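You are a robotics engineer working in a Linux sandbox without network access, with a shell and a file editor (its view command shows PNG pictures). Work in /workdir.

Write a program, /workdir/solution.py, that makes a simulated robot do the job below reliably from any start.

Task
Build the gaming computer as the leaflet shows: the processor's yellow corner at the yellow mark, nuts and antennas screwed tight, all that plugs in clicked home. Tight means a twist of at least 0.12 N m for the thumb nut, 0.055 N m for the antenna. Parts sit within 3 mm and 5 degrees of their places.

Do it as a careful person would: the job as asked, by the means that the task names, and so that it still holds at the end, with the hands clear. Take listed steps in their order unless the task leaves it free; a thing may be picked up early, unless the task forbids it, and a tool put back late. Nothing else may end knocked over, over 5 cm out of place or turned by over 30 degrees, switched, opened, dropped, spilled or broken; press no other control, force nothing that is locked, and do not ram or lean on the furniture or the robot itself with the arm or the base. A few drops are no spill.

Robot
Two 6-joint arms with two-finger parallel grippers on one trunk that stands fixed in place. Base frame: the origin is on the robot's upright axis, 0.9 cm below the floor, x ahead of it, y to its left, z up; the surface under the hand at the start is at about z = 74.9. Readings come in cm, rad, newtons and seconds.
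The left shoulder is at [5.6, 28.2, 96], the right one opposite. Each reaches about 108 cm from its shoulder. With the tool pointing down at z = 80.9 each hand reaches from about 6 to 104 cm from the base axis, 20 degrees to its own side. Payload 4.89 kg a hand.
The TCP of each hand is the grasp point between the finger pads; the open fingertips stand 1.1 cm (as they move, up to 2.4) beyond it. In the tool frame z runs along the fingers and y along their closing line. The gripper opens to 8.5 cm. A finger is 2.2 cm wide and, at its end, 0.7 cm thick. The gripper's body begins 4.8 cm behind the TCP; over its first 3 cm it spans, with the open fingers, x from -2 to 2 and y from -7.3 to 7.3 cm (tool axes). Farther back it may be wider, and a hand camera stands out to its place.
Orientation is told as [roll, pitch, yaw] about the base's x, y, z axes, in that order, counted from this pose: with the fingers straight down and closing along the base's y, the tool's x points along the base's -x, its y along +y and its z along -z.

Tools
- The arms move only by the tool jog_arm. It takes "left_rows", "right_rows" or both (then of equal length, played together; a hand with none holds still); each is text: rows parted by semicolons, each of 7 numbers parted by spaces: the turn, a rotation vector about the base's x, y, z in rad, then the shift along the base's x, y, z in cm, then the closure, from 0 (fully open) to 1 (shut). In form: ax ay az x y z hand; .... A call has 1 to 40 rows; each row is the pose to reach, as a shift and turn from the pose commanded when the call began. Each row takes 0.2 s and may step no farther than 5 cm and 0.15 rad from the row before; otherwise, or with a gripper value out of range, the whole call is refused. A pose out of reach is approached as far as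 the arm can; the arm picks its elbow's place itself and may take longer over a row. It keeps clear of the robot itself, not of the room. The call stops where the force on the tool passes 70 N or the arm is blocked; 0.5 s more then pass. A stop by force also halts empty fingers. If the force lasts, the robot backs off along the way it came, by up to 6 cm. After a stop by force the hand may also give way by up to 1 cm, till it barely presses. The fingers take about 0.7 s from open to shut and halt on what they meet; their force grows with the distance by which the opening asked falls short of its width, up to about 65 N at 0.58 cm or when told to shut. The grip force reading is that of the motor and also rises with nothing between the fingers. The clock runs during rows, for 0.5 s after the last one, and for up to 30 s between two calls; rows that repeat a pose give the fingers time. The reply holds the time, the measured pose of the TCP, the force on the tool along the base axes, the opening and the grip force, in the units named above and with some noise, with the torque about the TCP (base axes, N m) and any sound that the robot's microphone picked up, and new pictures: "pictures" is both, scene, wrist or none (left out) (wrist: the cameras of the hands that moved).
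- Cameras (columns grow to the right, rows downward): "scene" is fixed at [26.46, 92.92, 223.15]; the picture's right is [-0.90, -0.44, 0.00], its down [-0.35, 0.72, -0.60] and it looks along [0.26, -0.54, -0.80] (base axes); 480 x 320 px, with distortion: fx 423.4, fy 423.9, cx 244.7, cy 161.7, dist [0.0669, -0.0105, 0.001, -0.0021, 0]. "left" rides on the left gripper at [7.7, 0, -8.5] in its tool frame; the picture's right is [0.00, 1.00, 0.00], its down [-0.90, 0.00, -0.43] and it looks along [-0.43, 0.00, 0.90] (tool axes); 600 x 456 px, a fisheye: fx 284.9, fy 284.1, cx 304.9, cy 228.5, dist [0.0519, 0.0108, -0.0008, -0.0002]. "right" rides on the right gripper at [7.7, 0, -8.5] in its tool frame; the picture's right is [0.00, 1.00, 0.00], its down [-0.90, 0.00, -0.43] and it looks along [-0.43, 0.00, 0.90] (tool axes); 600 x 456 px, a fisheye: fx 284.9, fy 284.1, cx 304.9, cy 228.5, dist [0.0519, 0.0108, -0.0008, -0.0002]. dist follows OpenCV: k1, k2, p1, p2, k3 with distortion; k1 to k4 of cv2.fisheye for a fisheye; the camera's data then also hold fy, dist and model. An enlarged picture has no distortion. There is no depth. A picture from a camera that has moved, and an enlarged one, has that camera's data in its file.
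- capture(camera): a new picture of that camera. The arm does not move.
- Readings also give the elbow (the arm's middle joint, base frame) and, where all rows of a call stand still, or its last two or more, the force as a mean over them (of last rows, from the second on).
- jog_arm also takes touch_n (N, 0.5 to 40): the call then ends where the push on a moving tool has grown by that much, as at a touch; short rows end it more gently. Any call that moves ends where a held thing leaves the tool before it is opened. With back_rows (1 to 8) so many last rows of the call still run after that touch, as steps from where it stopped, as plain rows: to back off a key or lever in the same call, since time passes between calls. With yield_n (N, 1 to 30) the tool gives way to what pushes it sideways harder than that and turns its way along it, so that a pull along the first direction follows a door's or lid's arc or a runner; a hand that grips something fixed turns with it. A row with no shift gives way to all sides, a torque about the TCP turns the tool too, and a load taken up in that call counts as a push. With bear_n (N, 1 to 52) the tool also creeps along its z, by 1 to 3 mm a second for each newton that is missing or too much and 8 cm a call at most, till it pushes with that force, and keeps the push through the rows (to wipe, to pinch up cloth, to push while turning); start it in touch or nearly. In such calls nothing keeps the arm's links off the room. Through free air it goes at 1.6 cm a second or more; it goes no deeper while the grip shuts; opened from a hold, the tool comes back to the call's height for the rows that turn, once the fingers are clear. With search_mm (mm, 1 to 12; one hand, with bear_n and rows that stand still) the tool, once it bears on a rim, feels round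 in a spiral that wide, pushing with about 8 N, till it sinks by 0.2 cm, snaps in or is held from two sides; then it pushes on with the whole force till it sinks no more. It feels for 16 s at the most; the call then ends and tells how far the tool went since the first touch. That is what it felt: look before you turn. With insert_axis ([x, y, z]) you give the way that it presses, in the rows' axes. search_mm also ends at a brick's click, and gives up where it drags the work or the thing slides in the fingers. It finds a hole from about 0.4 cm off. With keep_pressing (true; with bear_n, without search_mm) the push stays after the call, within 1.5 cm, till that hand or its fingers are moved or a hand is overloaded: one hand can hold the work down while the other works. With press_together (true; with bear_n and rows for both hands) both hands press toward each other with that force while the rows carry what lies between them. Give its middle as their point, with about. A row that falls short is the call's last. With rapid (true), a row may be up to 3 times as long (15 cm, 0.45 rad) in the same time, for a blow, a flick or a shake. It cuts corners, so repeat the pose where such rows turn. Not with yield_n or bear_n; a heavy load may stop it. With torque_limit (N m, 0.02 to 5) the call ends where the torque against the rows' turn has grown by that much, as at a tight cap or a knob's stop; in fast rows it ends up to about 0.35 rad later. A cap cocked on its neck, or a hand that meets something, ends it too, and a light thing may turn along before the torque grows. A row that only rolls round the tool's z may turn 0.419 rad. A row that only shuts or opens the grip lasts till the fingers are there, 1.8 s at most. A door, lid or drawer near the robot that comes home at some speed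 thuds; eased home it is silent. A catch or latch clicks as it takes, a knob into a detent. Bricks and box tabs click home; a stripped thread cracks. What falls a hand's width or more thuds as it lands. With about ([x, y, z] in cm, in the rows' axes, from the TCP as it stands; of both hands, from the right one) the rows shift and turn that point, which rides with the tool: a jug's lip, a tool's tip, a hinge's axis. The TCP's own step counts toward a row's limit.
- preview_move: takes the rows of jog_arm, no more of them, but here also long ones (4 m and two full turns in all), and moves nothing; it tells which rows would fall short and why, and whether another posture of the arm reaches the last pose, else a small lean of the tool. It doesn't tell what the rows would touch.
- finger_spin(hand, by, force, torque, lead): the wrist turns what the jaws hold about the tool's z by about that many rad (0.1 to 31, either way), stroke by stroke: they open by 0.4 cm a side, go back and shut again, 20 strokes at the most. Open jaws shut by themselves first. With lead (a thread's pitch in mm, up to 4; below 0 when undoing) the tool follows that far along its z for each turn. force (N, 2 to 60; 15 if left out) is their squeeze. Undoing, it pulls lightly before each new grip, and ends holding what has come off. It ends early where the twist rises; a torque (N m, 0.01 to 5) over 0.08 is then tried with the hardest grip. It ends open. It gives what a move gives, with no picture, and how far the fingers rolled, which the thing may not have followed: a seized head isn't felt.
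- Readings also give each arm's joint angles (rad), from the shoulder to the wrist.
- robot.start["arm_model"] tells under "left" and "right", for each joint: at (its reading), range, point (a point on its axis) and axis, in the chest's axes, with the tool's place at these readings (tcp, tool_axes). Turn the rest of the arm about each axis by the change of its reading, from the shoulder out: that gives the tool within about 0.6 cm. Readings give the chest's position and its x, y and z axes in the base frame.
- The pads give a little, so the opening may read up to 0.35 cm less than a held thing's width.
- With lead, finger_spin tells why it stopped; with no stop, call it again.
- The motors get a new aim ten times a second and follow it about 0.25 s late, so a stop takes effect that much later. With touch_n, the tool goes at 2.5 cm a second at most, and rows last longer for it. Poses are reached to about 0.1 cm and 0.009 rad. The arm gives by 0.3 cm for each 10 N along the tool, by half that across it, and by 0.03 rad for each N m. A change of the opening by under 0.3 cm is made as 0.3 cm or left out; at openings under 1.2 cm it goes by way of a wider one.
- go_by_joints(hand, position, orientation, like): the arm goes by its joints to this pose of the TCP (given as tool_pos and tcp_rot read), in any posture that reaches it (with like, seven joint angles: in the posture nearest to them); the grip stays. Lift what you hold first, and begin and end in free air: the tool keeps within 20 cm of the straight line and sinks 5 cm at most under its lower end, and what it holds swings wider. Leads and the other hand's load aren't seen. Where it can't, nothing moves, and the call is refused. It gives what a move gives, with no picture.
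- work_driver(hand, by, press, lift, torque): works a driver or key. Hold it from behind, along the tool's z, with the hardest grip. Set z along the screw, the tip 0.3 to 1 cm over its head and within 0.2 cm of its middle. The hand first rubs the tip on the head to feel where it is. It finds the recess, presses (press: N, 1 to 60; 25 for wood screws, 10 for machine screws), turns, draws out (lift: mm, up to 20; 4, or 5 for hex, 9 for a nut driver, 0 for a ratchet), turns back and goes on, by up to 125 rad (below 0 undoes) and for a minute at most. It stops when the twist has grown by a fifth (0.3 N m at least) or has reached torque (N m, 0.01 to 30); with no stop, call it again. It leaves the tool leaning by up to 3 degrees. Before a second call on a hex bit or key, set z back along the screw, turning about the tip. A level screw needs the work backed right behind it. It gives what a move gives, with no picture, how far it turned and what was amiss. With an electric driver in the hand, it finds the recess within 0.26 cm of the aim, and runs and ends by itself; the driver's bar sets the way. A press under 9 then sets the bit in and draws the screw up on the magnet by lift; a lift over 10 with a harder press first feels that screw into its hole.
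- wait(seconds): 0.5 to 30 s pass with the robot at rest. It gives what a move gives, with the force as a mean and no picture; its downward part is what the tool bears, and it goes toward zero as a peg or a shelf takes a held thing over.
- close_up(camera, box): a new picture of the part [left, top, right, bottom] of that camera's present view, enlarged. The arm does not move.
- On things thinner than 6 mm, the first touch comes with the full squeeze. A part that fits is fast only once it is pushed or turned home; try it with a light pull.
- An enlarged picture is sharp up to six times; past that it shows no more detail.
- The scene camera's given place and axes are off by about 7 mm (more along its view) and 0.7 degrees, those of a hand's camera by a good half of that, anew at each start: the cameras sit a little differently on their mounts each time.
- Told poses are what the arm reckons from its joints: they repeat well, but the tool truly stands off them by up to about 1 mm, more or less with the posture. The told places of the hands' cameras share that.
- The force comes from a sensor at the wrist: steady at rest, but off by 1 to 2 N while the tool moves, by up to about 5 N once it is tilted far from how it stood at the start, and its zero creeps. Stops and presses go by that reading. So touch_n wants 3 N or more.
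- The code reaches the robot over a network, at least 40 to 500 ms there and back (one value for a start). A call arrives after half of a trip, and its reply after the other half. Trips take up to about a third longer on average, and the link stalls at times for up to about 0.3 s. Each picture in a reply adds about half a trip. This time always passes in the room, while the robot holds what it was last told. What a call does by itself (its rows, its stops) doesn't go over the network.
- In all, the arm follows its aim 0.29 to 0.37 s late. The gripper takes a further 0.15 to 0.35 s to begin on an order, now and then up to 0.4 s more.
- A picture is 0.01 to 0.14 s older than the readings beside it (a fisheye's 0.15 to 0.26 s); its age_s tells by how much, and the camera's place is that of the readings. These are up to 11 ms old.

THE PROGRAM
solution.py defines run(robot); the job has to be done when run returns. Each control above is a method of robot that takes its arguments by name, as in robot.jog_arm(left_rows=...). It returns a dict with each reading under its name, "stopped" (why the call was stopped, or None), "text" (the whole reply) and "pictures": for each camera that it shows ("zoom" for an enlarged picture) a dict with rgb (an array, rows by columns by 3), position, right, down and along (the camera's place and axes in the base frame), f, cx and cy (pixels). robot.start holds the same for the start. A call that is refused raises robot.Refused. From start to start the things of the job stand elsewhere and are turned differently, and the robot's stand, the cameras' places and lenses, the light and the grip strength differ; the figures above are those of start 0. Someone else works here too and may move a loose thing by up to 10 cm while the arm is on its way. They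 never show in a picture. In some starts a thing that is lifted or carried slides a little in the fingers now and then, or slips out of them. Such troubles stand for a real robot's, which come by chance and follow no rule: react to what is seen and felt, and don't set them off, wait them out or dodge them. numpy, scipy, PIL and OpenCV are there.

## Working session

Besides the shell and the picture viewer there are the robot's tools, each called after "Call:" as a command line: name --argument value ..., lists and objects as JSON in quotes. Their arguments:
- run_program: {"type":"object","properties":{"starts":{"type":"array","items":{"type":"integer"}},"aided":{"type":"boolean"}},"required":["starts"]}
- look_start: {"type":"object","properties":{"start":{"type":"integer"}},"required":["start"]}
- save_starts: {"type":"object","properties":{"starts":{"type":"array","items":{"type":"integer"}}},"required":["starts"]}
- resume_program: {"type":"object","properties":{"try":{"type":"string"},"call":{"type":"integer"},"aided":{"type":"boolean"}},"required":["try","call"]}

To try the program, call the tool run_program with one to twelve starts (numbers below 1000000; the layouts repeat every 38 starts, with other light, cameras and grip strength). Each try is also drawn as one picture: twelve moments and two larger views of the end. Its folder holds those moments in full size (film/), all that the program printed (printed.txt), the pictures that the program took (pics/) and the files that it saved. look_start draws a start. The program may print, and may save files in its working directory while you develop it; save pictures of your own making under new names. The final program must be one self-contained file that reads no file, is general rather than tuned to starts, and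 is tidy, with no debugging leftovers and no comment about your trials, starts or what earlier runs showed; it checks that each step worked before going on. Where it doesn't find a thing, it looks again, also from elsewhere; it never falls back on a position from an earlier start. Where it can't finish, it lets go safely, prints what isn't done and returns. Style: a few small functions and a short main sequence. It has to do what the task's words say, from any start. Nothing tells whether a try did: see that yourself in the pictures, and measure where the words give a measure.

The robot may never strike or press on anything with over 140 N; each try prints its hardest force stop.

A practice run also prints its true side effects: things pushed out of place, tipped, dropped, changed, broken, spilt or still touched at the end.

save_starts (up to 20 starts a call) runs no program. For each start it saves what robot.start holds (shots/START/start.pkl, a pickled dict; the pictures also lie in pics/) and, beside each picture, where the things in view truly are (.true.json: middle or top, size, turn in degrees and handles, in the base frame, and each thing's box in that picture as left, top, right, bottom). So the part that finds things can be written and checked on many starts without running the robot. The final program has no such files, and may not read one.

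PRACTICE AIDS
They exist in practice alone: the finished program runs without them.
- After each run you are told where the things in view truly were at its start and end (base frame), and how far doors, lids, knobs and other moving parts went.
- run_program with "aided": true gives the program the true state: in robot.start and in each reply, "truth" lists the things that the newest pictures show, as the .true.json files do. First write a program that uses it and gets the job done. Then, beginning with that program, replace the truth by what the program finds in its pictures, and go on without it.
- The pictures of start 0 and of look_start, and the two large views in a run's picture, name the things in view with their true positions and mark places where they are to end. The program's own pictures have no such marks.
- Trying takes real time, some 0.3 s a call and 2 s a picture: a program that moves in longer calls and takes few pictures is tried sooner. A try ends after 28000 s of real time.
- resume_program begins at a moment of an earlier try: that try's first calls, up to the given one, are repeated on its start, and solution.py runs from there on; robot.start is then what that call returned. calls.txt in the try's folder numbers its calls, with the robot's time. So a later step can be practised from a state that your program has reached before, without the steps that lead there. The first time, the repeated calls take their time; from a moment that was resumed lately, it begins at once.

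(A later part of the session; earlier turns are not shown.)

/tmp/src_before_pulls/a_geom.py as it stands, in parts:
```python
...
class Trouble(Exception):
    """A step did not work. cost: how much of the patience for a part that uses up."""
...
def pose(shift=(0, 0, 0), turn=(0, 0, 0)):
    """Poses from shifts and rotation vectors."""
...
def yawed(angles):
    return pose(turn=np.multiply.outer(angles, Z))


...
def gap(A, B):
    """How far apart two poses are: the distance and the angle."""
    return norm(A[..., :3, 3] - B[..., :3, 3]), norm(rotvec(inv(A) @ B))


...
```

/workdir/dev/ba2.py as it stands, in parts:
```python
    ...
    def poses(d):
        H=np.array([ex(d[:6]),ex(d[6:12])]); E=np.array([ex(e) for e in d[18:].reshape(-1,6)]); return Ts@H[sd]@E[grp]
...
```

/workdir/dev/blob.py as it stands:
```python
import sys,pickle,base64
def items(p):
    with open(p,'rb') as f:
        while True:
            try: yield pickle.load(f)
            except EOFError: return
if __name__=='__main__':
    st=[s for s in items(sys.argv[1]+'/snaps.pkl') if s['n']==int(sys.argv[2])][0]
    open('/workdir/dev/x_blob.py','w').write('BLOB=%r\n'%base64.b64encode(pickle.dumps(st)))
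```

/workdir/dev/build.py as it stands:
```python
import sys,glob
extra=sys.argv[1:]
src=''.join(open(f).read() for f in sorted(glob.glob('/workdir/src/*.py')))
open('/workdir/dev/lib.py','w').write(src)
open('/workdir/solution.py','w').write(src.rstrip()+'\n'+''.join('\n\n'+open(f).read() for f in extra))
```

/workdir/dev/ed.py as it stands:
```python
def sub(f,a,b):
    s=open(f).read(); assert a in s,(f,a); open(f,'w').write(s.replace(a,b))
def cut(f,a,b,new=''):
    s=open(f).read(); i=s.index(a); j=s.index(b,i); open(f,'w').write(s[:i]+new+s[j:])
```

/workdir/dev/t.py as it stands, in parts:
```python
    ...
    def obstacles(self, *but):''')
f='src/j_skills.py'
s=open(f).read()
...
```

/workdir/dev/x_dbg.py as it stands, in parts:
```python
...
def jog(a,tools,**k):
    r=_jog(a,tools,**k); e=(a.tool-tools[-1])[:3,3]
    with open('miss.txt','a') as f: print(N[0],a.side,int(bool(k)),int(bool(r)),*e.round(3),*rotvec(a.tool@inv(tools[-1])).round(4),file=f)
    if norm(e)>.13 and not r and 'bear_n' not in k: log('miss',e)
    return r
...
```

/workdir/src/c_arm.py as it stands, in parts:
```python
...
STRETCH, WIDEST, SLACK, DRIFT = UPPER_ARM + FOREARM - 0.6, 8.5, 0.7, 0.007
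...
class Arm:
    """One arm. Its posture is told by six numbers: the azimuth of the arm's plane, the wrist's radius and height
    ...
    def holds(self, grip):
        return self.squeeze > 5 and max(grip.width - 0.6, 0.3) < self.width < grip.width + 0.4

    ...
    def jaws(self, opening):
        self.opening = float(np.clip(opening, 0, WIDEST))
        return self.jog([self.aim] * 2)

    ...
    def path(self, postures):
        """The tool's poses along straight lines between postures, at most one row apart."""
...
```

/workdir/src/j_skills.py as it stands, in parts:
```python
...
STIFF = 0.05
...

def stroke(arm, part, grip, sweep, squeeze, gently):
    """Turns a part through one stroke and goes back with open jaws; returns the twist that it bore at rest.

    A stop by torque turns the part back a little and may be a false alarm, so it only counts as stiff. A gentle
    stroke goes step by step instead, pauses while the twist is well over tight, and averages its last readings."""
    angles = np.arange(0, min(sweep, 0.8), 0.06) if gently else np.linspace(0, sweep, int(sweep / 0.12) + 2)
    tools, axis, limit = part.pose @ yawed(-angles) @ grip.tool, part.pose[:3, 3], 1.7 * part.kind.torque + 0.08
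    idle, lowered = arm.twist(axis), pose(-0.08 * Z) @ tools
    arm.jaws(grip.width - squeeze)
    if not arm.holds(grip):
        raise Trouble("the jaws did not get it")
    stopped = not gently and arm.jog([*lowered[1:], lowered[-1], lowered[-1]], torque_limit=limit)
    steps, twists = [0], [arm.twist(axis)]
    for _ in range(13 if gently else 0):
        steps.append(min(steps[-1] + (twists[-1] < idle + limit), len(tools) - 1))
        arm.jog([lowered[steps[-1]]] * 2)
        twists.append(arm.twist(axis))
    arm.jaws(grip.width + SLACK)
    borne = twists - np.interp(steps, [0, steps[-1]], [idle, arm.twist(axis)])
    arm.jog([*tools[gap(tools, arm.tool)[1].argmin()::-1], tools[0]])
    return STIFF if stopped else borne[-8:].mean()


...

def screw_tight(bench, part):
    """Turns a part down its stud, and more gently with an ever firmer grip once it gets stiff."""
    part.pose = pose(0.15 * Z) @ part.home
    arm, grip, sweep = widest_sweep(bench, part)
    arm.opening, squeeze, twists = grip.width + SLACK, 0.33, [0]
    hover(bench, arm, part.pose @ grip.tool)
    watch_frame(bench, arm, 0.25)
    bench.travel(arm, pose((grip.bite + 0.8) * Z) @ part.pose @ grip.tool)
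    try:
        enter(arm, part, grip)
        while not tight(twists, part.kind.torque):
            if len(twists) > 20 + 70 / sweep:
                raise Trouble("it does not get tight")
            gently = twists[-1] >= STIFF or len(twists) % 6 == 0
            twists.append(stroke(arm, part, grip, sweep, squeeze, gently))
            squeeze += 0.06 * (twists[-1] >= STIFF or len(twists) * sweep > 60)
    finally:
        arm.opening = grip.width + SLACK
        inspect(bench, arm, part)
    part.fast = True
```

```bash
cd /workdir; python dev/blob.py runs/035_start157 894; cat > dev/x_tw.py <<'EOF'
_twist=Arm.twist; TW=[]
def twist(a,p): r=_twist(a,p); TW.append(r); return r
Arm.twist=twist
@wrap
def _stroke(old,arm,part,grip,sweep,squeeze,gently):
    TW.clear(); r=old(arm,part,grip,sweep,squeeze,gently)
    with open('tw.txt','a') as f: print(N[0],part.name[:8],'%.2f sq %.2f -> %.3f'%(sweep,squeeze,r),*['%d'%round(100*t) for t in TW],file=f)
    return r
EOF
python dev/build.py dev/x_dbg.py dev/x_tw.py dev/x_blob.py
```

```text
(no output)
```

Call:
resume_program --try "035_start157" --call 894 --aided true

```text
start 157: the program ran to its end; ended at 2312 s after 335 calls; force stops 0; side effects: none; picture: runs/036_start157/film.png
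truly, at the start (base frame, cm): computer frame middle [81.8, 3.2, 75.3], turned 177.0 degrees; processor middle [71.9, 46.4, 74.5], turned -93.0 degrees; cooler middle [75.5, 34.7, 75.2], turned -93.0 degrees; thumb nut middle [77.7, 48.0, 75.6], turned -93.0 degrees; cooler fan middle [88.1, 37.2, 74.2], turned -93.0 degrees; antenna middle [90.6, 47.3, 77.8], turned -93.0 degrees; thumb nut middle [77.5, 43.5, 75.6], turned -93.0 degrees; cooler fan middle [87.7, 30.5, 74.2], turned -93.0 degrees; antenna middle [90.4, 42.8, 77.8], turned -93.0 degrees; small heat sink middle [84.1, 45.4, 74.2], turned -93.0 degrees; memory stick middle [80.0, -15.8, 75.4], turned -89.0 degrees; memory stick middle [80.1, -19.8, 75.4], turned -89.0 degrees; power module middle [74.4, -31.6, 75.2], turned -89.0 degrees; sound card middle [78.2, -31.5, 76.0], turned -89.0 degrees; graphics card middle [93.8, -22.6, 76.9], turned -89.0 degrees; purple drive middle [82.2, -30.9, 78.4], turned -89.0 degrees
truly, at the end (base frame, cm): computer frame middle [81.7, 3.2, 75.3], turned 176.0 degrees; processor middle [89.2, -0.8, 75.6], turned 176.0 degrees; cooler middle [89.2, -0.8, 77.5], turned 176.0 degrees; thumb nut middle [84.3, -0.6, 78.6], turned 121.0 degrees; cooler fan middle [89.4, 1.9, 79.7], turned 176.0 degrees; antenna middle [96.7, 4.2, 81.0], turned 10.0 degrees; thumb nut middle [94.2, -1.2, 78.5], turned 10.0 degrees; cooler fan middle [89.0, -3.5, 79.7], turned 176.0 degrees; antenna middle [96.1, -6.2, 81.0], turned -4.0 degrees; small heat sink middle [90.4, 7.6, 76.0], turned 176.0 degrees; memory stick middle [80.7, 0.6, 77.0], turned 176.0 degrees; memory stick middle [78.0, 0.8, 77.0], turned 176.0 degrees; power module middle [79.9, 9.1, 76.7], turned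 177.0 degrees; sound card middle [79.7, 12.0, 77.5], turned 176.0 degrees; graphics card middle [90.5, 11.5, 78.4], turned 176.0 degrees; purple drive middle [70.3, 5.3, 79.8], turned 176.0 degrees
The computer is built.
```

```bash
cd /workdir; cat runs/036_start157/tw.txt
```

```text
903 first an 1.83 sq 0.33 -> 0.028 20 8 5
907 first an 1.83 sq 0.33 -> -0.035 18 6 9
911 first an 1.83 sq 0.33 -> 0.050 19 33 34
927 first an 1.83 sq 0.39 -> 0.081 22 20 29 27 23 30 38 36 37 33 28 35 31 34 45 28
943 first an 1.83 sq 0.45 -> 0.097 22 24 21 22 28 24 30 29 36 37 34 34 43 42 39 28
959 first an 1.83 sq 0.51 -> 0.011 19 21 24 29 34 24 39 38 36 34 32 29 39 39 36 38
963 first an 1.83 sq 0.51 -> 0.073 22 11 4
979 first an 1.83 sq 0.57 -> 0.029 17 18 18 29 23 21 31 34 30 31 34 37 37 35 34 33
983 first an 1.83 sq 0.57 -> 0.012 20 -2 -4
987 first an 1.83 sq 0.57 -> -0.039 23 5 9
991 first an 1.83 sq 0.57 -> 0.050 15 34 33
1007 first an 1.83 sq 0.63 -> 0.136 16 15 18 23 24 32 29 31 36 37 35 36 38 36 37 22
1023 first an 1.83 sq 0.69 -> 0.016 12 17 31 28 27 28 28 29 35 33 32 32 32 34 31 31
1027 first an 1.83 sq 0.69 -> 0.050 20 31 28
1043 first an 1.83 sq 0.75 -> 0.063 22 21 17 25 28 28 23 34 36 29 32 36 36 29 33 29
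1059 first an 1.83 sq 0.81 -> 0.092 14 14 21 21 25 34 33 34 30 38 38 36 36 38 39 27
1075 first an 1.83 sq 0.87 -> 0.064 19 16 25 17 23 26 31 32 31 36 30 37 39 38 34 30
1091 first an 1.83 sq 0.93 -> 0.258 21 22 24 24 36 44 40 40 37 67 55 53 57 56 57 27
1107 first an 1.83 sq 0.99 -> 0.212 14 7 63 51 52 46 49 43 50 43 43 37 37 38 37 20
1144 second a 1.83 sq 0.33 -> -0.005 18 9 9
1148 second a 1.83 sq 0.33 -> -0.011 15 11 12
1152 second a 1.83 sq 0.33 -> 0.001 13 8 8
1156 second a 1.83 sq 0.33 -> 0.021 13 7 5
1160 second a 1.83 sq 0.33 -> 0.050 15 9 16
1176 second a 1.83 sq 0.39 -> 0.037 16 17 18 17 19 19 18 17 16 17 15 22 16 8 16 11
1180 second a 1.83 sq 0.39 -> -0.005 15 6 7
1184 second a 1.83 sq 0.39 -> -0.055 18 5 10
1188 second a 1.83 sq 0.39 -> 0.009 21 8 7
1192 second a 1.83 sq 0.39 -> 0.050 16 2 9
1208 second a 1.83 sq 0.45 -> 0.211 13 12 21 23 50 55 48 36 37 38 35 36 35 32 31 14
1224 second a 1.83 sq 0.51 -> 0.182 16 18 44 35 29 51 42 39 37 38 35 34 34 34 31 17
```

```bash
cd /workdir; python - <<'EOF'
import sys; sys.path.insert(0,'dev')
from ed import sub,cut
J='src/j_skills.py'
cut(J,'def stroke(','def screw_tight(','''def brisk_stroke(arm, part, grip, sweep):
    """Turns a part through one stroke and opens the jaws; tells whether it may have got stiff.

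    A stop by torque turns the part back a little and may be a false alarm, so it is no sign of tightness."""
    tools = pose(-0.08 * Z) @ part.pose @ yawed(-np.linspace(0, sweep, int(sweep / 0.12) + 2)) @ grip.tool
    stopped = arm.jog([*tools[1:], tools[-1], tools[-1]], torque_limit=part.kind.torque + 0.16)
    loaded = arm.twist(part.centre)
    arm.jaws(grip.width + SLACK)
    return bool(stopped) or loaded - arm.twist(part.centre) > STIFF


def gentle_stroke(arm, part, grip, sweep):
    """Turns a part step by step, with a pause whenever the twist is well over tight, and opens the jaws.

    Returns the mean twist of the last steps, less what the sensor reads at the same poses with open jaws."""
    def twist_at(angle):
        arm.jog([pose(-0.08 * Z) @ part.pose @ yawed(-angle) @ grip.tool] * 2)
        return arm.twist(part.centre)

    angles, twists = [0], [arm.twist(part.centre)]
    for _ in range(13):
        angles.append(min(angles[-1] + 0.06 * (twists[-1] - twists[0] < part.kind.torque + 0.16), sweep))
        twists.append(twist_at(angles[-1]))
    arm.jaws(grip.width + SLACK)
    return np.mean(twists[-6:]) - np.mean([twist_at(angle) for angle in reversed(angles[-6:])])


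def stroke(arm, part, grip, sweep, squeeze, gently):
    """Takes a part, turns it and goes back with open jaws; returns the twist that it bore."""
    arm.jaws(grip.width - 0.33 - squeeze * gently)
    if not arm.holds(grip):
        raise Trouble("the jaws did not get it")
    twist = gentle_stroke(arm, part, grip, sweep) if gently else STIFF * brisk_stroke(arm, part, grip, sweep)
    tools = part.pose @ yawed(-np.linspace(0, sweep, int(sweep / 0.12) + 2)) @ grip.tool
    arm.jog([*tools[gap(tools, arm.tool)[1].argmin()::-1], tools[0]])
    return twist


def tight(twists, torque):
    """Whether the last two strokes bore well over this twist or, as in a weak grip, the last ten just over it."""
    return min(twists[-2:]) > torque + 0.08 or sum(twists[-10:]) / 10 > max(torque + 0.02, 2 * STIFF)


''')
sub(J,"grip.width + SLACK, 0.33, [0]","grip.width + SLACK, 0, [0]")
EOF
sed -n '/^def screw_tight/,$p' src/j_skills.py; grep -n "def yawed" -A4 src/a_geom.py; grep -n "snap" runs/035_start119/log.txt | head -8;  python dev/build.py dev/x_dbg.py dev/x_tw.py dev/x_blob.py
```

```text
def screw_tight(bench, part):
    """Turns a part down its stud, and more gently with an ever firmer grip once it gets stiff."""
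    part.pose = pose(0.15 * Z) @ part.home
    arm, grip, sweep = widest_sweep(bench, part)
    arm.opening, squeeze, twists = grip.width + SLACK, 0, [0]
    hover(bench, arm, part.pose @ grip.tool)
    watch_frame(bench, arm, 0.25)
    bench.travel(arm, pose((grip.bite + 0.8) * Z) @ part.pose @ grip.tool)
    try:
        enter(arm, part, grip)
        while not tight(twists, part.kind.torque):
            if len(twists) > 20 + 70 / sweep:
                raise Trouble("it does not get tight")
            gently = twists[-1] >= STIFF or len(twists) % 6 == 0
            twists.append(stroke(arm, part, grip, sweep, squeeze, gently))
            squeeze += 0.06 * (twists[-1] >= STIFF or len(twists) * sweep > 60)
    finally:
        arm.opening = grip.width + SLACK
        inspect(bench, arm, part)
    part.fast = True


49:def yawed(angles):
50-    return pose(turn=np.multiply.outer(angles, Z))
51-
52-
53-def scaling(factor):
16:snap 24
51:snap 49
84:snap 74
114:snap 98
514:snap 443
548:snap 469
1089:snap 758
1114:778 1390s l 6 bear_n=22 [88.55 -3.61 81.71] F [3. .3 21.9] Mz -.01 w 4.95 30.6 {'heard': 'snap'}
```

Call:
resume_program --try "035_start157" --call 894 --aided true

```text
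start 157: the program ran to its end; ended at 2290 s after 331 calls; force stops 0; side effects: none; picture: runs/037_start157/film.png
truly, at the start (base frame, cm): computer frame middle [81.8, 3.2, 75.3], turned 177.0 degrees; processor middle [71.9, 46.4, 74.5], turned -93.0 degrees; cooler middle [75.5, 34.7, 75.2], turned -93.0 degrees; thumb nut middle [77.7, 48.0, 75.6], turned -93.0 degrees; cooler fan middle [88.1, 37.2, 74.2], turned -93.0 degrees; antenna middle [90.6, 47.3, 77.8], turned -93.0 degrees; thumb nut middle [77.5, 43.5, 75.6], turned -93.0 degrees; cooler fan middle [87.7, 30.5, 74.2], turned -93.0 degrees; antenna middle [90.4, 42.8, 77.8], turned -93.0 degrees; small heat sink middle [84.1, 45.4, 74.2], turned -93.0 degrees; memory stick middle [80.0, -15.8, 75.4], turned -89.0 degrees; memory stick middle [80.1, -19.8, 75.4], turned -89.0 degrees; power module middle [74.4, -31.6, 75.2], turned -89.0 degrees; sound card middle [78.2, -31.5, 76.0], turned -89.0 degrees; graphics card middle [93.8, -22.6, 76.9], turned -89.0 degrees; purple drive middle [82.2, -30.9, 78.4], turned -89.0 degrees
truly, at the end (base frame, cm): computer frame middle [81.7, 3.2, 75.3], turned 176.0 degrees; cooler middle [89.2, -0.8, 77.5], turned 176.0 degrees; thumb nut middle [84.3, -0.6, 78.6], turned 121.0 degrees; cooler fan middle [89.4, 1.9, 79.7], turned 176.0 degrees; antenna middle [96.7, 4.2, 81.0], turned 10.0 degrees; thumb nut middle [94.2, -1.2, 78.5], turned 10.0 degrees; cooler fan middle [89.0, -3.5, 79.7], turned 176.0 degrees; antenna middle [96.0, -6.2, 81.0], turned -4.0 degrees; small heat sink middle [90.5, 7.6, 76.0], turned 176.0 degrees; memory stick middle [80.7, 0.6, 77.0], turned 176.0 degrees; memory stick middle [78.0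, 0.8, 77.0], turned 176.0 degrees; power module middle [79.9, 9.1, 76.7], turned 177.0 degrees; sound card middle [79.7, 12.0, 77.5], turned 176.0 degrees; graphics card middle [90.5, 11.5, 78.4], turned 176.0 degrees; purple drive middle [70.3, 5.3, 79.8], turned 176.0 degrees; teal drive middle [70.5, 8.7, 79.8], turned 176.0 degrees
The computer is built.
```

```bash
cd /workdir; cat runs/037_start157/tw.txt; ls runs | tail -3
```

```text
903 first an 1.83 sq 0.00 -> 0.000 10 8
907 first an 1.83 sq 0.00 -> 0.000 -7 0
911 first an 1.83 sq 0.00 -> 0.000 2 5
915 first an 1.83 sq 0.00 -> 0.050 39
937 first an 1.83 sq 0.06 -> 0.001 23 21 20 25 31 24 27 25 37 41 26 35 33 31 35 32 36 33 36 32
959 first an 1.83 sq 0.06 -> 0.055 17 19 22 22 35 29 39 39 37 34 32 34 32 44 34 27 33 29 29 30
981 first an 1.83 sq 0.12 -> 0.001 19 25 26 27 35 25 28 32 37 37 33 37 34 31 42 32 33 32 38 31
985 first an 1.83 sq 0.12 -> 0.000 6 10
989 first an 1.83 sq 0.12 -> 0.000 4 4
993 first an 1.83 sq 0.12 -> 0.000 0 9
997 first an 1.83 sq 0.12 -> 0.000 6 4
1019 first an 1.83 sq 0.12 -> 0.069 23 23 20 20 28 31 35 28 31 36 41 45 38 37 31 30 36 29 32 29
1041 first an 1.83 sq 0.18 -> 0.263 24 22 48 45 50 44 39 69 57 55 52 53 56 53 28 30 31 30 25 26
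1063 first an 1.83 sq 0.24 -> 0.263 23 58 51 45 47 42 51 41 39 42 68 49 45 77 33 26 27 30 25 21
1100 second a 1.83 sq 0.00 -> 0.000 11 7
1104 second a 1.83 sq 0.00 -> 0.000 17 14
1108 second a 1.83 sq 0.00 -> 0.000 7 7
1112 second a 1.83 sq 0.00 -> 0.000 10 14
1116 second a 1.83 sq 0.00 -> 0.000 9 13
1138 second a 1.83 sq 0.00 -> 0.012 15 14 18 14 17 10 14 13 15 14 8 8 10 12 13 10 7 3 12 14
1142 second a 1.83 sq 0.00 -> 0.000 10 9
1146 second a 1.83 sq 0.00 -> 0.050 12 7
1168 second a 1.83 sq 0.06 -> 0.002 18 15 16 13 15 14 20 16 13 10 13 14 12 10 9 14 10 15 11 12
1172 second a 1.83 sq 0.06 -> 0.000 10 8
1176 second a 1.83 sq 0.06 -> 0.050 8
1198 second a 1.83 sq 0.12 -> 0.241 15 20 41 32 52 53 45 44 42 41 39 36 48 41 18 16 17 17 15 19
1220 second a 1.83 sq 0.18 -> 0.354 19 52 56 37 50 49 46 49 43 35 64 65 46 47 13 14 13 15 17 16
035_start89
036_start157
037_start157
```

```bash
cd /workdir; python dev/build.py dev/x_dbg.py dev/x_tw.py; python dev/unused.py; awk 'length>120' src/*.py | wc -l
```

```text
unused def _placed
unused def _judged
unused def _watch
unused def _in_grip
unused def _side_view
unused def _seen_from_aside
unused def _spot
unused def _sharpen
unused def _adjust
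unused def _perform
unused def _stroke
unused def _advance
unused def _install
unused def _look_around
unused def _run
unused def _stroke
unused def __getitem__
unused def __len__
unused import time
unused import types
unused def __getattr__
unused global CASES
[(28, 'adjust'), (27, 'likeness'), (26, 'fit'), (23, 'prism'), (22, 'press_home'), (22, 'advance'), (21, 'settle'), (21, 'route')] 228
0
```

Call:
run_program --starts '[119,190,191,192,193,194,197,199,200,201,202,206]' --aided true

```text
start 119: the program ran to its end; ended at 5502 s after 3521 calls; force stops 0; side effects: none; picture: runs/038_start119/film.png
truly, at the start (base frame, cm): computer frame middle [81.8, 3.2, 75.3], turned 177.0 degrees; processor middle [71.9, 46.4, 74.5], turned -93.0 degrees; cooler middle [75.5, 34.7, 75.2], turned -93.0 degrees; thumb nut middle [77.7, 48.0, 75.6], turned -93.0 degrees; cooler fan middle [88.1, 37.2, 74.2], turned -93.0 degrees; antenna middle [90.6, 47.3, 77.8], turned -93.0 degrees; thumb nut middle [77.5, 43.5, 75.6], turned -93.0 degrees; cooler fan middle [87.7, 30.5, 74.2], turned -93.0 degrees; antenna middle [90.4, 42.8, 77.8], turned -93.0 degrees; small heat sink middle [84.1, 45.4, 74.2], turned -93.0 degrees; memory stick middle [80.0, -15.8, 75.4], turned -89.0 degrees; memory stick middle [80.1, -19.8, 75.4], turned -89.0 degrees; power module middle [74.4, -31.6, 75.2], turned -89.0 degrees; sound card middle [78.2, -31.5, 76.0], turned -89.0 degrees; graphics card middle [93.8, -22.6, 76.9], turned -89.0 degrees; purple drive middle [82.2, -30.9, 78.4], turned -89.0 degrees
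truly, at the end (base frame, cm): computer frame middle [80.7, 2.6, 75.3], turned 173.0 degrees; processor middle [87.9, -1.9, 75.6], turned 173.0 degrees; cooler middle [88.0, -1.8, 77.5], turned 173.0 degrees; thumb nut middle [83.0, -1.3, 78.6], turned 106.0 degrees; cooler fan middle [88.4, 0.9, 79.7], turned 173.0 degrees; antenna middle [90.6, 47.3, 77.8], turned -93.0 degrees; thumb nut middle [92.9, -2.5, 78.5], turned -24.0 degrees; cooler fan middle [87.7, -4.5, 79.7], turned 173.0 degrees; antenna middle [94.5, -7.6, 81.1], turned 25.0 degrees; small heat sink middle [89.7, 6.5, 76.0], turned 173.0 degrees; memory stick middle [79.6, 0.1, 77.0], turned 173.0 degrees; memory stick middle [76.8, 0.5, 77.0], turned 173.0 degrees; power module middle [79.2, 8.6, 76.7], turned 173.0 degrees; sound card middle [79.2, 11.5, 77.5], turned 173.0 degrees; graphics card middle [90.0, 10.4, 78.4], turned 173.0 degrees; purple drive middle [69.4, 5.4, 79.8], turned 173.0 degrees
Trying the first thumb nut again: it does not get tight
Trying the first thumb nut again: the jaws did not get it
Trying the second thumb nut again: it does not get tight
Trying the graphics card again: it does not go into its seat
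 "solution.py", line 519, in line
    return self.jog(about(self.aim[:3, 3], np.outer(shares, change)) @ self.aim, **options)
           ~~~~~~~~^^^^^^^^^^^^^^^^^^^^^^^^^^^^^^^^^^^^^^^^^^^^^^^^^^^^^^^^^^^^^^^^^^^^^^^^
  File "solution.py", line 2153, in jog
    r=_jog(a,tools,**k); e=(a.tool-tools[-1])[:3,3]
  File "solution.py", line 505, in jog
    reply = self.read(self.robot.jog_arm(**{self.side + "_rows": text}, **options))
                      ~~~~~~~~~~~~~~~~~~^^^^^^^^^^^^^^^^^^^^^^^^^^^^^^^^^^^^^^^^^^
  File "solution.py", line 2180, in f
    if r.get('clock',0)>CAP: raise RuntimeError('clock cap')
                             ^^^^^^^^^^^^^^^^^^^^^^^^^^^^^^^
RuntimeError: clock cap

start 190: the program ran to its end; ended at 4155 s after 2559 calls; force stops 0; side effects: none; picture: runs/038_start190/film.png
truly, at the start (base frame, cm): computer frame middle [77.7, 2.1, 77.2], turned -90.0 degrees; processor middle [71.6, 38.5, 76.4], turned -93.0 degrees; cooler middle [75.4, 26.9, 77.0], turned -93.0 degrees; thumb nut middle [77.4, 40.4, 77.5], turned -92.0 degrees; cooler fan middle [88.0, 29.7, 76.1], turned -92.0 degrees; antenna middle [90.4, 39.9, 79.6], turned -92.0 degrees; thumb nut middle [77.3, 35.9, 77.5], turned -92.0 degrees; cooler fan middle [87.7, 22.9, 76.1], turned -92.0 degrees; antenna middle [90.2, 35.4, 79.6], turned -93.0 degrees; small heat sink middle [83.9, 37.8, 76.1], turned -93.0 degrees; memory stick middle [76.6, -19.7, 77.3], turned -88.0 degrees; memory stick middle [76.7, -23.7, 77.3], turned -88.0 degrees; power module middle [71.0, -35.5, 77.0], turned -88.0 degrees; sound card middle [74.8, -35.4, 77.8], turned -88.0 degrees; graphics card middle [95.2, -20.2, 78.5], turned -104.0 degrees; purple drive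 middle [78.8, -34.7, 80.3], turned -88.0 degrees
truly, at the end (base frame, cm): computer frame middle [77.4, 2.2, 77.2], turned -90.0 degrees; processor middle [80.9, 10.0, 77.4], turned -90.0 degrees; cooler middle [80.8, 10.1, 79.4], turned -90.0 degrees; thumb nut middle [81.0, 5.1, 80.4], turned 115.0 degrees; cooler fan middle [78.1, 10.1, 81.6], turned -90.0 degrees; antenna middle [75.3, 17.2, 82.8], turned 26.0 degrees; thumb nut middle [80.9, 15.0, 80.4], turned -75.0 degrees; cooler fan middle [83.6, 10.2, 81.6], turned 90.0 degrees; antenna middle [85.8, 17.2, 82.8], turned 24.0 degrees; small heat sink middle [72.4, 10.7, 77.9], turned -90.0 degrees; memory stick middle [80.0, 1.5, 78.9], turned -90.0 degrees; memory stick middle [80.0, -1.3, 78.9], turned -90.0 degrees; power module middle [71.6, 0.0, 78.6], turned -90.0 degrees; sound card middle [68.8, -0.4, 79.4], turned -90.0 degrees; graphics card middle [68.5, 10.5, 80.3], turned -90.0 degrees; purple drive middle [76.1, -9.3, 81.7], turned -90.0 degrees
Trying the first thumb nut again: it does not get tight
Trying the first fan again: the first fan is not where it was
Trying the graphics card again: it does not go into its seat
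The computer is built.

start 191: the program ran to its end; ended at 2413 s after 1021 calls; force stops 0; side effects: none; picture: runs/038_start191/film.png
truly, at the start (base frame, cm): computer frame middle [84.4, 2.6, 76.6], turned -77.0 degrees; processor middle [70.9, 39.2, 75.8], turned -81.0 degrees; cooler middle [76.8, 28.7, 76.5], turned -81.0 degrees; thumb nut middle [76.2, 42.0, 76.9], turned -81.0 degrees; cooler fan middle [88.4, 33.8, 75.5], turned -81.0 degrees; antenna middle [88.8, 43.9, 79.0], turned -81.0 degrees; thumb nut middle [76.9, 37.6, 76.9], turned -81.0 degrees; cooler fan middle [89.4, 27.2, 75.5], turned -81.0 degrees; antenna middle [89.4, 39.6, 79.0], turned -81.0 degrees; small heat sink middle [82.8, 40.8, 75.5], turned -81.0 degrees; memory stick middle [84.3, -21.0, 76.7], turned -82.0 degrees; memory stick middle [84.9, -24.9, 76.7], turned -82.0 degrees; power module middle [80.6, -37.0, 76.5], turned -82.0 degrees; sound card middle [84.3, -36.5, 77.2], turned -82.0 degrees; graphics card middle [101.4, -25.5, 76.8], turned -84.0 degrees; purple drive middle [88.1, -35.5, 79.6], turned -82.0 degrees
truly, at the end (base frame, cm): computer frame middle [84.5, 2.7, 76.6], turned -77.0 degrees; processor middle [86.1, 10.8, 76.8], turned -77.0 degrees; cooler middle [86.1, 11.0, 78.8], turned -77.0 degrees; thumb nut middle [87.3, 6.1, 79.8], turned 173.0 degrees; cooler fan middle [83.4, 10.4, 80.9], turned 13.0 degrees; antenna middle [79.2, 16.5, 82.1], turned 113.0 degrees; thumb nut middle [85.1, 15.7, 79.8], turned 20.0 degrees; cooler fan middle [88.7, 11.6, 80.9], turned -76.0 degrees; antenna middle [89.3, 18.8, 82.1], turned 113.0 degrees; small heat sink middle [77.8, 9.7, 77.3], turned -77.0 degrees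; memory stick middle [87.1, 2.5, 78.2], turned -77.0 degrees; memory stick middle [87.7, -0.2, 78.2], turned -77.0 degrees; power module middle [79.4, -0.7, 78.0], turned -77.0 degrees; sound card middle [76.7, -1.7, 78.8], turned -77.0 degrees; graphics card middle [74.1, 8.6, 79.7], turned -77.0 degrees; purple drive middle [85.7, -8.7, 81.0], turned -77.0 degrees
Trying the second fan again: the second fan is not where it was
The computer is built.

start 192: the program ran to its end; ended at 2400 s after 1184 calls; force stops 0; side effects: none; picture: runs/038_start192/film.png
truly, at the start (base frame, cm): computer frame middle [78.0, -15.2, 75.8], turned 63.0 degrees; processor middle [74.3, 23.6, 75.0], turned -96.0 degrees; cooler middle [77.1, 12.6, 75.7], turned -96.0 degrees; thumb nut middle [79.8, 24.9, 76.1], turned -96.0 degrees; cooler fan middle [88.9, 14.3, 74.8], turned -96.0 degrees; antenna middle [91.8, 23.5, 78.1], turned -96.0 degrees; thumb nut middle [79.4, 20.7, 76.1], turned -96.0 degrees; cooler fan middle [88.2, 8.1, 74.8], turned -96.0 degrees; antenna middle [91.3, 19.4, 78.1], turned -96.0 degrees; small heat sink middle [85.6, 22.2, 74.8], turned -96.0 degrees; memory stick middle [75.5, -39.3, 75.9], turned -98.0 degrees; memory stick middle [75.0, -42.9, 75.9], turned -98.0 degrees; power module middle [68.1, -52.9, 75.7], turned -98.0 degrees; sound card middle [71.5, -53.4, 76.4], turned -98.0 degrees; graphics card middle [87.1, -47.6, 77.3], turned -98.0 degrees; purple drive middle [75.2, -53.4, 78.7], turned -98.0 degrees
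truly, at the end (base frame, cm): computer frame middle [78.1, -15.2, 75.8], turned 63.0 degrees; processor middle [71.9, -20.1, 76.0], turned 63.0 degrees; cooler middle [71.9, -20.2, 77.8], turned 63.0 degrees; thumb nut middle [74.0, -16.0, 78.8], turned 109.0 degrees; cooler fan middle [74.2, -21.4, 79.9], turned 63.0 degrees; antenna middle [73.4, -28.4, 81.0], turned -167.0 degrees; thumb nut middle [69.8, -24.2, 78.8], turned 49.0 degrees; cooler fan middle [69.6, -19.1, 79.9], turned 63.0 degrees; antenna middle [64.8, -24.0, 81.0], turned 146.0 degrees; small heat sink middle [78.6, -24.3, 76.4], turned 63.0 degrees; memory stick middle [76.3, -13.5, 77.4], turned 63.0 degrees; memory stick middle [77.5, -11.2, 77.4], turned 63.0 degrees; power module middle [83.8, -15.9, 77.1], turned 63.0 degrees; sound card middle [86.3, -16.7, 77.9], turned 63.0 degrees; graphics card middle [81.9, -25.8, 78.7], turned 63.0 degrees; purple drive middle [84.1, -6.3, 80.0], turned 63.0 degrees
Trying the first memory stick again: it has slid in the fingers
The computer is built.

start 193: the program ran to its end; ended at 1989 s after 980 calls; force stops 1, the hardest at 70 N; side effects: none; picture: runs/038_start193/film.png
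truly, at the start (base frame, cm): computer frame middle [78.2, 1.3, 75.8], turned 6.0 degrees; processor middle [71.6, 39.0, 74.9], turned -92.0 degrees; cooler middle [75.5, 27.5, 75.6], turned -92.0 degrees; thumb nut middle [77.4, 40.7, 76.0], turned -92.0 degrees; cooler fan middle [87.8, 30.3, 74.6], turned -92.0 degrees; antenna middle [90.2, 40.3, 78.2], turned -92.0 degrees; thumb nut middle [77.2, 36.3, 76.0], turned -92.0 degrees; cooler fan middle [87.6, 23.7, 74.6], turned -92.0 degrees; antenna middle [90.0, 35.9, 78.2], turned -92.0 degrees; small heat sink middle [83.7, 38.4, 74.6], turned -92.0 degrees; memory stick middle [74.8, -24.0, 75.8], turned -91.0 degrees; memory stick middle [74.8, -28.0, 75.8], turned -91.0 degrees; power module middle [68.7, -39.4, 75.6], turned -91.0 degrees; sound card middle [72.4, -39.5, 76.4], turned -91.0 degrees; graphics card middle [96.4, -30.9, 74.6], turned 94.0 degrees; purple drive middle [76.4, -39.0, 78.8], turned -91.0 degrees
truly, at the end (base frame, cm): computer frame middle [78.1, 1.1, 75.8], turned 6.0 degrees; cooler middle [70.0, 3.7, 77.9], turned 6.0 degrees; thumb nut middle [75.0, 4.4, 79.0], turned -105.0 degrees; cooler fan middle [70.3, 1.0, 80.1], turned 6.0 degrees; antenna middle [63.6, -2.4, 81.3], turned 78.0 degrees; thumb nut middle [65.2, 3.3, 78.9], turned 100.0 degrees; cooler fan middle [69.7, 6.4, 80.1], turned 6.0 degrees; antenna middle [62.5, 7.9, 81.3], turned 78.0 degrees; small heat sink middle [70.3, -4.6, 76.4], turned 6.0 degrees; memory stick middle [78.6, 3.7, 77.4], turned 6.0 degrees; memory stick middle [81.3, 4.0, 77.4], turned 6.0 degrees; power module middle [80.8, -4.3, 77.1], turned 6.0 degrees; sound card middle [81.5, -7.1, 77.9], turned 6.0 degrees; graphics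 card middle [70.9, -8.4, 78.8], turned 6.0 degrees; purple drive middle [89.6, 0.9, 80.2], turned 6.0 degrees; teal drive middle [89.9, -2.4, 80.2], turned 6.0 degrees
The computer is built.

start 194: the program ran to its end; ended at 3389 s after 1532 calls; force stops 0; side effects: none; picture: runs/038_start194/film.png
truly, at the start (base frame, cm): computer frame middle [80.8, 4.0, 75.6], turned 5.0 degrees; processor middle [69.7, 40.4, 74.8], turned -86.0 degrees; cooler middle [74.5, 29.8, 75.5], turned -86.0 degrees; thumb nut middle [75.1, 42.7, 75.9], turned -86.0 degrees; cooler fan middle [86.1, 33.7, 74.5], turned -86.0 degrees; antenna middle [87.4, 43.5, 77.9], turned -86.0 degrees; thumb nut middle [75.3, 38.4, 75.9], turned -86.0 degrees; cooler fan middle [86.6, 27.3, 74.5], turned -86.0 degrees; antenna middle [87.7, 39.3, 77.9], turned -86.0 degrees; small heat sink middle [81.4, 41.0, 74.5], turned -86.0 degrees; memory stick middle [86.1, -17.8, 75.7], turned -90.0 degrees; memory stick middle [86.2, -21.6, 75.7], turned -90.0 degrees; power module middle [80.5, -32.7, 75.5], turned -90.0 degrees; sound card middle [84.1, -32.7, 76.2], turned -90.0 degrees; graphics card middle [107.9, -30.7, 74.5], turned 80.0 degrees; purple drive middle [87.9, -32.2, 78.5], turned -90.0 degrees
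truly, at the end (base frame, cm): computer frame middle [80.7, 4.0, 75.6], turned 5.0 degrees; processor middle [73.1, 6.7, 75.8], turned 5.0 degrees; cooler middle [73.0, 6.6, 77.7], turned 5.0 degrees; thumb nut middle [77.8, 7.2, 78.7], turned 30.0 degrees; cooler fan middle [73.3, 4.0, 79.8], turned 6.0 degrees; antenna middle [66.7, 0.8, 81.0], turned -125.0 degrees; thumb nut middle [68.3, 6.3, 78.7], turned -131.0 degrees; cooler fan middle [72.8, 9.2, 79.8], turned 5.0 degrees; antenna middle [65.8, 10.7, 81.0], turned -124.0 degrees; small heat sink middle [73.1, -1.5, 76.2], turned 6.0 degrees; memory stick middle [81.3, 6.5, 77.2], turned 5.0 degrees; memory stick middle [83.9, 6.8, 77.2], turned 5.0 degrees; power module middle [83.3, -1.3, 76.9], turned 6.0 degrees; sound card middle [84.0, -4.0, 77.7], turned 6.0 degrees; graphics card middle [73.7, -5.2, 78.6], turned 5.0 degrees; purple drive middle [91.9, 3.7, 79.9], turned 6.0 degrees
Trying the purple drive again: it has slid in the fingers
Trying the orange drive again: it has slid in the fingers
The computer is built.

start 197: the program ran to its end; ended at 2152 s after 1027 calls; force stops 0; side effects: none; picture: runs/038_start197/film.png
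truly, at the start (base frame, cm): computer frame middle [74.7, 20.0, 75.5], turned 134.0 degrees; processor middle [62.0, 59.8, 74.6], turned -86.0 degrees; cooler middle [67.0, 48.6, 75.3], turned -86.0 degrees; thumb nut middle [67.7, 62.2, 75.8], turned -86.0 degrees; cooler fan middle [79.3, 52.7, 74.3], turned -86.0 degrees; antenna middle [80.7, 63.0, 77.9], turned -86.0 degrees; thumb nut middle [68.0, 57.7, 75.8], turned -86.0 degrees; cooler fan middle [79.7, 45.9, 74.3], turned -86.0 degrees; antenna middle [80.9, 58.5, 77.9], turned -86.0 degrees; small heat sink middle [74.3, 60.4, 74.3], turned -86.0 degrees; memory stick middle [77.2, -2.8, 75.6], turned -80.0 degrees; memory stick middle [77.8, -6.8, 75.6], turned -80.0 degrees; power module middle [74.0, -19.4, 75.3], turned -80.0 degrees; sound card middle [77.7, -18.7, 76.1], turned -80.0 degrees; graphics card middle [101.7, -12.1, 74.3], turned -83.0 degrees; purple drive middle [81.6, -17.5, 78.6], turned -80.0 degrees
truly, at the end (base frame, cm): computer frame middle [74.5, 20.1, 75.5], turned 134.0 degrees; processor middle [77.2, 12.0, 75.7], turned 134.0 degrees; cooler middle [77.3, 11.9, 77.7], turned 133.0 degrees; thumb nut middle [73.8, 15.6, 78.7], turned 72.0 degrees; cooler fan middle [79.3, 13.8, 79.9], turned 133.0 degrees; antenna middle [86.3, 10.6, 81.1], turned 2.0 degrees; thumb nut middle [80.7, 8.3, 78.7], turned -45.0 degrees; cooler fan middle [75.3, 10.1, 79.9], turned 134.0 degrees; antenna middle [78.6, 3.3, 81.1], turned 2.0 degrees; small heat sink middle [84.0, 17.3, 76.1], turned 134.0 degrees; memory stick middle [72.0, 18.9, 77.1], turned 133.0 degrees; memory stick middle [70.1, 20.9, 77.1], turned 133.0 degrees; power module middle [77.1, 25.7, 76.9], turned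 134.0 degrees; sound card middle [79.0, 28.0, 77.7], turned 134.0 degrees; graphics card middle [86.6, 20.2, 78.6], turned 134.0 degrees; purple drive middle [67.5, 29.5, 80.0], turned 133.0 degrees
The computer is built.

start 199: the program ran to its end; ended at 2383 s after 1161 calls; force stops 0; side effects: none; picture: runs/038_start199/film.png
truly, at the start (base frame, cm): computer frame middle [82.9, -2.3, 76.1], turned -3.0 degrees; processor middle [73.2, 38.5, 75.3], turned -92.0 degrees; cooler middle [77.1, 27.1, 76.0], turned -92.0 degrees; thumb nut middle [78.9, 40.3, 76.4], turned -92.0 degrees; cooler fan middle [89.3, 30.0, 75.0], turned -92.0 degrees; antenna middle [91.6, 39.9, 78.5], turned -92.0 degrees; thumb nut middle [78.8, 35.9, 76.4], turned -92.0 degrees; cooler fan middle [89.1, 23.4, 75.0], turned -92.0 degrees; antenna middle [91.4, 35.5, 78.5], turned -92.0 degrees; small heat sink middle [85.2, 37.9, 75.0], turned -92.0 degrees; memory stick middle [79.0, -19.3, 76.2], turned -88.0 degrees; memory stick middle [79.1, -23.2, 76.2], turned -88.0 degrees; power module middle [73.6, -34.7, 76.0], turned -88.0 degrees; sound card middle [77.3, -34.6, 76.8], turned -88.0 degrees; graphics card middle [97.8, -29.7, 77.4], turned -110.0 degrees; purple drive middle [81.2, -34.0, 79.1], turned -88.0 degrees
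truly, at the end (base frame, cm): computer frame middle [82.7, -2.3, 76.1], turned -3.0 degrees; cooler middle [75.2, 1.5, 78.3], turned -3.0 degrees; thumb nut middle [80.1, 1.3, 79.3], turned -63.0 degrees; cooler fan middle [75.0, -1.1, 80.4], turned -3.0 degrees; antenna middle [67.9, -3.4, 81.6], turned 90.0 degrees; thumb nut middle [70.4, 1.9, 79.3], turned 128.0 degrees; cooler fan middle [75.3, 4.2, 80.4], turned -3.0 degrees; antenna middle [68.5, 6.8, 81.6], turned 90.0 degrees; small heat sink middle [74.1, -6.7, 76.8], turned -3.0 degrees; memory stick middle [83.6, 0.2, 77.7], turned -3.0 degrees; memory stick middle [86.3, 0.0, 77.7], turned -3.0 degrees; power module middle [84.5, -8.1, 77.5], turned -3.0 degrees; sound card middle [84.7, -10.9, 78.3], turned -3.0 degrees; graphics card middle [74.1, -10.5, 79.2], turned -3.0 degrees; purple drive middle [93.8, -4.3, 80.5], turned -3.0 degrees; teal drive middle [93.7, -7.6, 80.5], turned -3.0 degrees
Trying the processor again: it slipped out of the fingers
Trying the processor again: it slipped out of the fingers
Trying the first fan again: it has slid in the fingers
Trying the power module again: it has slid in the fingers
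Trying the sound card again: it has slid in the fingers
The computer is built.

start 200: the program ran to its end; ended at 2779 s after 1117 calls; force stops 0; side effects: none; picture: runs/038_start200/film.png
truly, at the start (base frame, cm): computer frame middle [77.0, 5.5, 77.4], turned -74.0 degrees; processor middle [61.6, 43.5, 76.5], turned -79.0 degrees; cooler middle [68.2, 32.7, 77.2], turned -79.0 degrees; thumb nut middle [67.1, 46.6, 77.7], turned -79.0 degrees; cooler fan middle [80.2, 38.5, 76.2], turned -79.0 degrees; antenna middle [80.2, 49.2, 79.9], turned -79.0 degrees; thumb nut middle [68.0, 42.1, 77.7], turned -79.0 degrees; cooler fan middle [81.5, 31.6, 76.2], turned -79.0 degrees; antenna middle [81.1, 44.6, 79.9], turned -79.0 degrees; small heat sink middle [74.1, 45.7, 76.2], turned -79.0 degrees; memory stick middle [79.4, -17.7, 77.5], turned -78.0 degrees; memory stick middle [80.3, -21.8, 77.5], turned -78.0 degrees; power module middle [76.6, -34.8, 77.2], turned -78.0 degrees; sound card middle [80.5, -34.0, 78.0], turned -78.0 degrees; graphics card middle [105.8, -23.0, 76.2], turned 103.0 degrees; purple drive middle [84.4, -32.6, 80.5], turned -78.0 degrees
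truly, at the end (base frame, cm): computer frame middle [76.9, 5.6, 77.4], turned -74.0 degrees; processor middle [78.3, 14.3, 77.6], turned -74.0 degrees; cooler middle [78.1, 14.4, 79.6], turned -74.0 degrees; thumb nut middle [79.7, 9.4, 80.7], turned 35.0 degrees; cooler fan middle [75.4, 13.6, 81.9], turned -74.0 degrees; antenna middle [70.7, 19.9, 83.2], turned 15.0 degrees; thumb nut middle [76.8, 19.3, 80.7], turned -140.0 degrees; cooler fan middle [80.8, 15.2, 81.9], turned -74.0 degrees; antenna middle [81.0, 22.9, 83.2], turned 16.0 degrees; small heat sink middle [69.6, 12.6, 78.0], turned -74.0 degrees; memory stick middle [79.7, 5.6, 79.1], turned -74.0 degrees; memory stick middle [80.5, 2.8, 79.0], turned -74.0 degrees; power module middle [71.8, 1.8, 78.8], turned -74.0 degrees; sound card middle [69.1, 0.6, 79.6], turned -74.0 degrees; graphics card middle [65.8, 11.3, 80.5], turned -74.0 degrees; purple drive middle [78.8, -6.2, 82.0], turned -74.0 degrees
The computer is built.

start 201: the program ran to its end; ended at 2334 s after 1061 calls; force stops 0; side effects: none; picture: runs/038_start201/film.png
truly, at the start (base frame, cm): computer frame middle [78.0, -3.3, 75.8], turned 3.0 degrees; processor middle [67.0, 40.8, 75.0], turned -91.0 degrees; cooler middle [70.9, 29.7, 75.6], turned -91.0 degrees; thumb nut middle [72.5, 42.6, 76.1], turned -91.0 degrees; cooler fan middle [82.9, 32.6, 74.7], turned -91.0 degrees; antenna middle [85.0, 42.4, 78.1], turned -91.0 degrees; thumb nut middle [72.5, 38.3, 76.1], turned -91.0 degrees; cooler fan middle [82.8, 26.1, 74.7], turned -91.0 degrees; antenna middle [84.9, 38.0, 78.1], turned -91.0 degrees; small heat sink middle [78.7, 40.4, 74.7], turned -91.0 degrees; memory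 stick middle [74.3, -21.3, 75.9], turned -90.0 degrees; memory stick middle [74.3, -25.1, 75.9], turned -90.0 degrees; power module middle [68.7, -36.3, 75.6], turned -90.0 degrees; sound card middle [72.3, -36.3, 76.4], turned -90.0 degrees; graphics card middle [96.6, -29.4, 74.7], turned 95.0 degrees; purple drive middle [76.1, -35.8, 78.7], turned -90.0 degrees
truly, at the end (base frame, cm): computer frame middle [77.8, -3.6, 75.8], turned 3.0 degrees; processor middle [70.2, -0.6, 76.0], turned 3.0 degrees; cooler middle [70.1, -0.6, 77.9], turned 3.0 degrees; thumb nut middle [75.0, -0.3, 78.9], turned -12.0 degrees; cooler fan middle [70.2, -3.3, 80.0], turned 3.0 degrees; antenna middle [63.6, -6.3, 81.2], turned 66.0 degrees; thumb nut middle [65.4, -0.8, 78.9], turned -157.0 degrees; cooler fan middle [70.0, 2.0, 80.0], turned 3.0 degrees; antenna middle [63.1, 3.8, 81.2], turned 68.0 degrees; small heat sink middle [70.0, -8.8, 76.4], turned 3.0 degrees; memory stick middle [78.5, -1.1, 77.4], turned 3.0 degrees; memory stick middle [81.1, -0.9, 77.4], turned 3.0 degrees; power module middle [80.2, -9.0, 77.1], turned 3.0 degrees; sound card middle [80.8, -11.8, 77.9], turned 3.0 degrees; graphics card middle [70.4, -12.5, 78.7], turned 3.0 degrees; purple drive middle [89.0, -4.3, 80.1], turned 3.0 degrees
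Trying the processor again: it slipped out of the fingers
The computer is built.

start 202: the program ran to its end; ended at 2202 s after 1042 calls; force stops 0; side effects: none; picture: runs/038_start202/film.png
truly, at the start (base frame, cm): computer frame middle [83.0, 5.9, 77.0], turned 23.0 degrees; processor middle [65.8, 45.4, 76.1], turned -85.0 degrees; cooler middle [71.4, 33.9, 76.8], turned -85.0 degrees; thumb nut middle [71.7, 48.1, 77.3], turned -85.0 degrees; cooler fan middle [84.1, 38.5, 75.8], turned -85.0 degrees; antenna middle [85.2, 49.4, 79.5], turned -85.0 degrees; thumb nut middle [72.1, 43.4, 77.3], turned -85.0 degrees; cooler fan middle [84.8, 31.4, 75.8], turned -85.0 degrees; antenna middle [85.7, 44.7, 79.5], turned -85.0 degrees; small heat sink middle [78.7, 46.4, 75.8], turned -85.0 degrees; memory stick middle [82.2, -14.8, 77.1], turned -80.0 degrees; memory stick middle [83.0, -18.9, 77.1], turned -80.0 degrees; power module middle [78.9, -32.1, 76.8], turned -80.0 degrees; sound card middle [82.9, -31.4, 77.7], turned -80.0 degrees; graphics card middle [106.4, -19.7, 76.6], turned 17.0 degrees; purple drive middle [86.9, -30.1, 80.2], turned -80.0 degrees
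truly, at the end (base frame, cm): computer frame middle [83.1, 5.7, 77.0], turned 24.0 degrees; processor middle [74.2, 5.8, 77.2], turned 24.0 degrees; cooler middle [74.1, 5.7, 79.3], turned 24.0 degrees; thumb nut middle [78.9, 7.9, 80.4], turned -45.0 degrees; cooler fan middle [75.3, 3.0, 81.6], turned 24.0 degrees; antenna middle [69.6, -2.6, 82.9], turned 157.0 degrees; thumb nut middle [69.3, 3.7, 80.4], turned 131.0 degrees; cooler fan middle [72.9, 8.3, 81.6], turned 24.0 degrees; antenna middle [65.1, 7.4, 82.9], turned 157.0 degrees; small heat sink middle [77.1, -2.7, 77.7], turned 24.0 degrees; memory stick middle [82.8, 8.5, 78.7], turned 24.0 degrees; memory stick middle [85.5, 9.7, 78.7], turned 24.0 degrees; power module middle [87.7, 1.0, 78.4], turned 24.0 degrees; sound card middle [89.3, -1.6, 79.3], turned 24.0 degrees; graphics card middle [79.0, -6.4, 80.2], turned 24.0 degrees; purple drive middle [94.9, 9.2, 81.7], turned 24.0 degrees
The computer is built.

start 206: the program ran to its end; ended at 2096 s after 988 calls; force stops 0; side effects: none; picture: runs/038_start206/film.png
truly, at the start (base frame, cm): computer frame middle [82.1, 1.7, 76.8], turned -88.0 degrees; processor middle [67.9, 40.6, 75.9], turned -88.0 degrees; cooler middle [72.7, 28.8, 76.6], turned -88.0 degrees; thumb nut middle [73.8, 42.8, 77.0], turned -88.0 degrees; cooler fan middle [85.5, 32.6, 75.5], turned -88.0 degrees; antenna middle [87.3, 43.2, 79.3], turned -88.0 degrees; thumb nut middle [73.9, 38.1, 77.0], turned -88.0 degrees; cooler fan middle [85.7, 25.5, 75.5], turned -88.0 degrees; antenna middle [87.4, 38.5, 79.3], turned -88.0 degrees; small heat sink middle [80.6, 40.7, 75.5], turned -88.0 degrees; memory stick middle [75.7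, -23.9, 76.8], turned -102.0 degrees; memory stick middle [74.9, -27.9, 76.8], turned -102.0 degrees; power module middle [66.3, -38.5, 76.6], turned -102.0 degrees; sound card middle [70.1, -39.3, 77.4], turned -102.0 degrees; graphics card middle [95.5, -36.5, 75.6], turned -100.0 degrees; purple drive middle [74.3, -39.6, 79.9], turned -102.0 degrees
truly, at the end (base frame, cm): computer frame middle [81.9, 1.7, 76.8], turned -88.0 degrees; processor middle [85.3, 9.8, 77.0], turned -88.0 degrees; cooler middle [85.2, 9.9, 79.0], turned -88.0 degrees; thumb nut middle [85.5, 4.7, 80.1], turned 108.0 degrees; cooler fan middle [82.4, 9.8, 81.3], turned -88.0 degrees; antenna middle [79.2, 17.1, 82.6], turned 160.0 degrees; thumb nut middle [85.1, 15.1, 80.1], turned -88.0 degrees; cooler fan middle [88.1, 10.1, 81.3], turned -87.0 degrees; antenna middle [90.1, 17.5, 82.6], turned 161.0 degrees; small heat sink middle [76.4, 10.3, 77.4], turned -88.0 degrees; memory stick middle [84.6, 1.0, 78.5], turned -88.0 degrees; memory stick middle [84.8, -1.9, 78.5], turned -88.0 degrees; power module middle [76.0, -0.8, 78.2], turned -88.0 degrees; sound card middle [73.0, -1.4, 79.0], turned -88.0 degrees; graphics card middle [72.4, 9.9, 80.0], turned -88.0 degrees; purple drive middle [80.9, -10.4, 81.4], turned -87.0 degrees
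Trying the cooler again: it slipped out of the fingers
Trying the cooler again: it has slid in the fingers
The computer is built.
```

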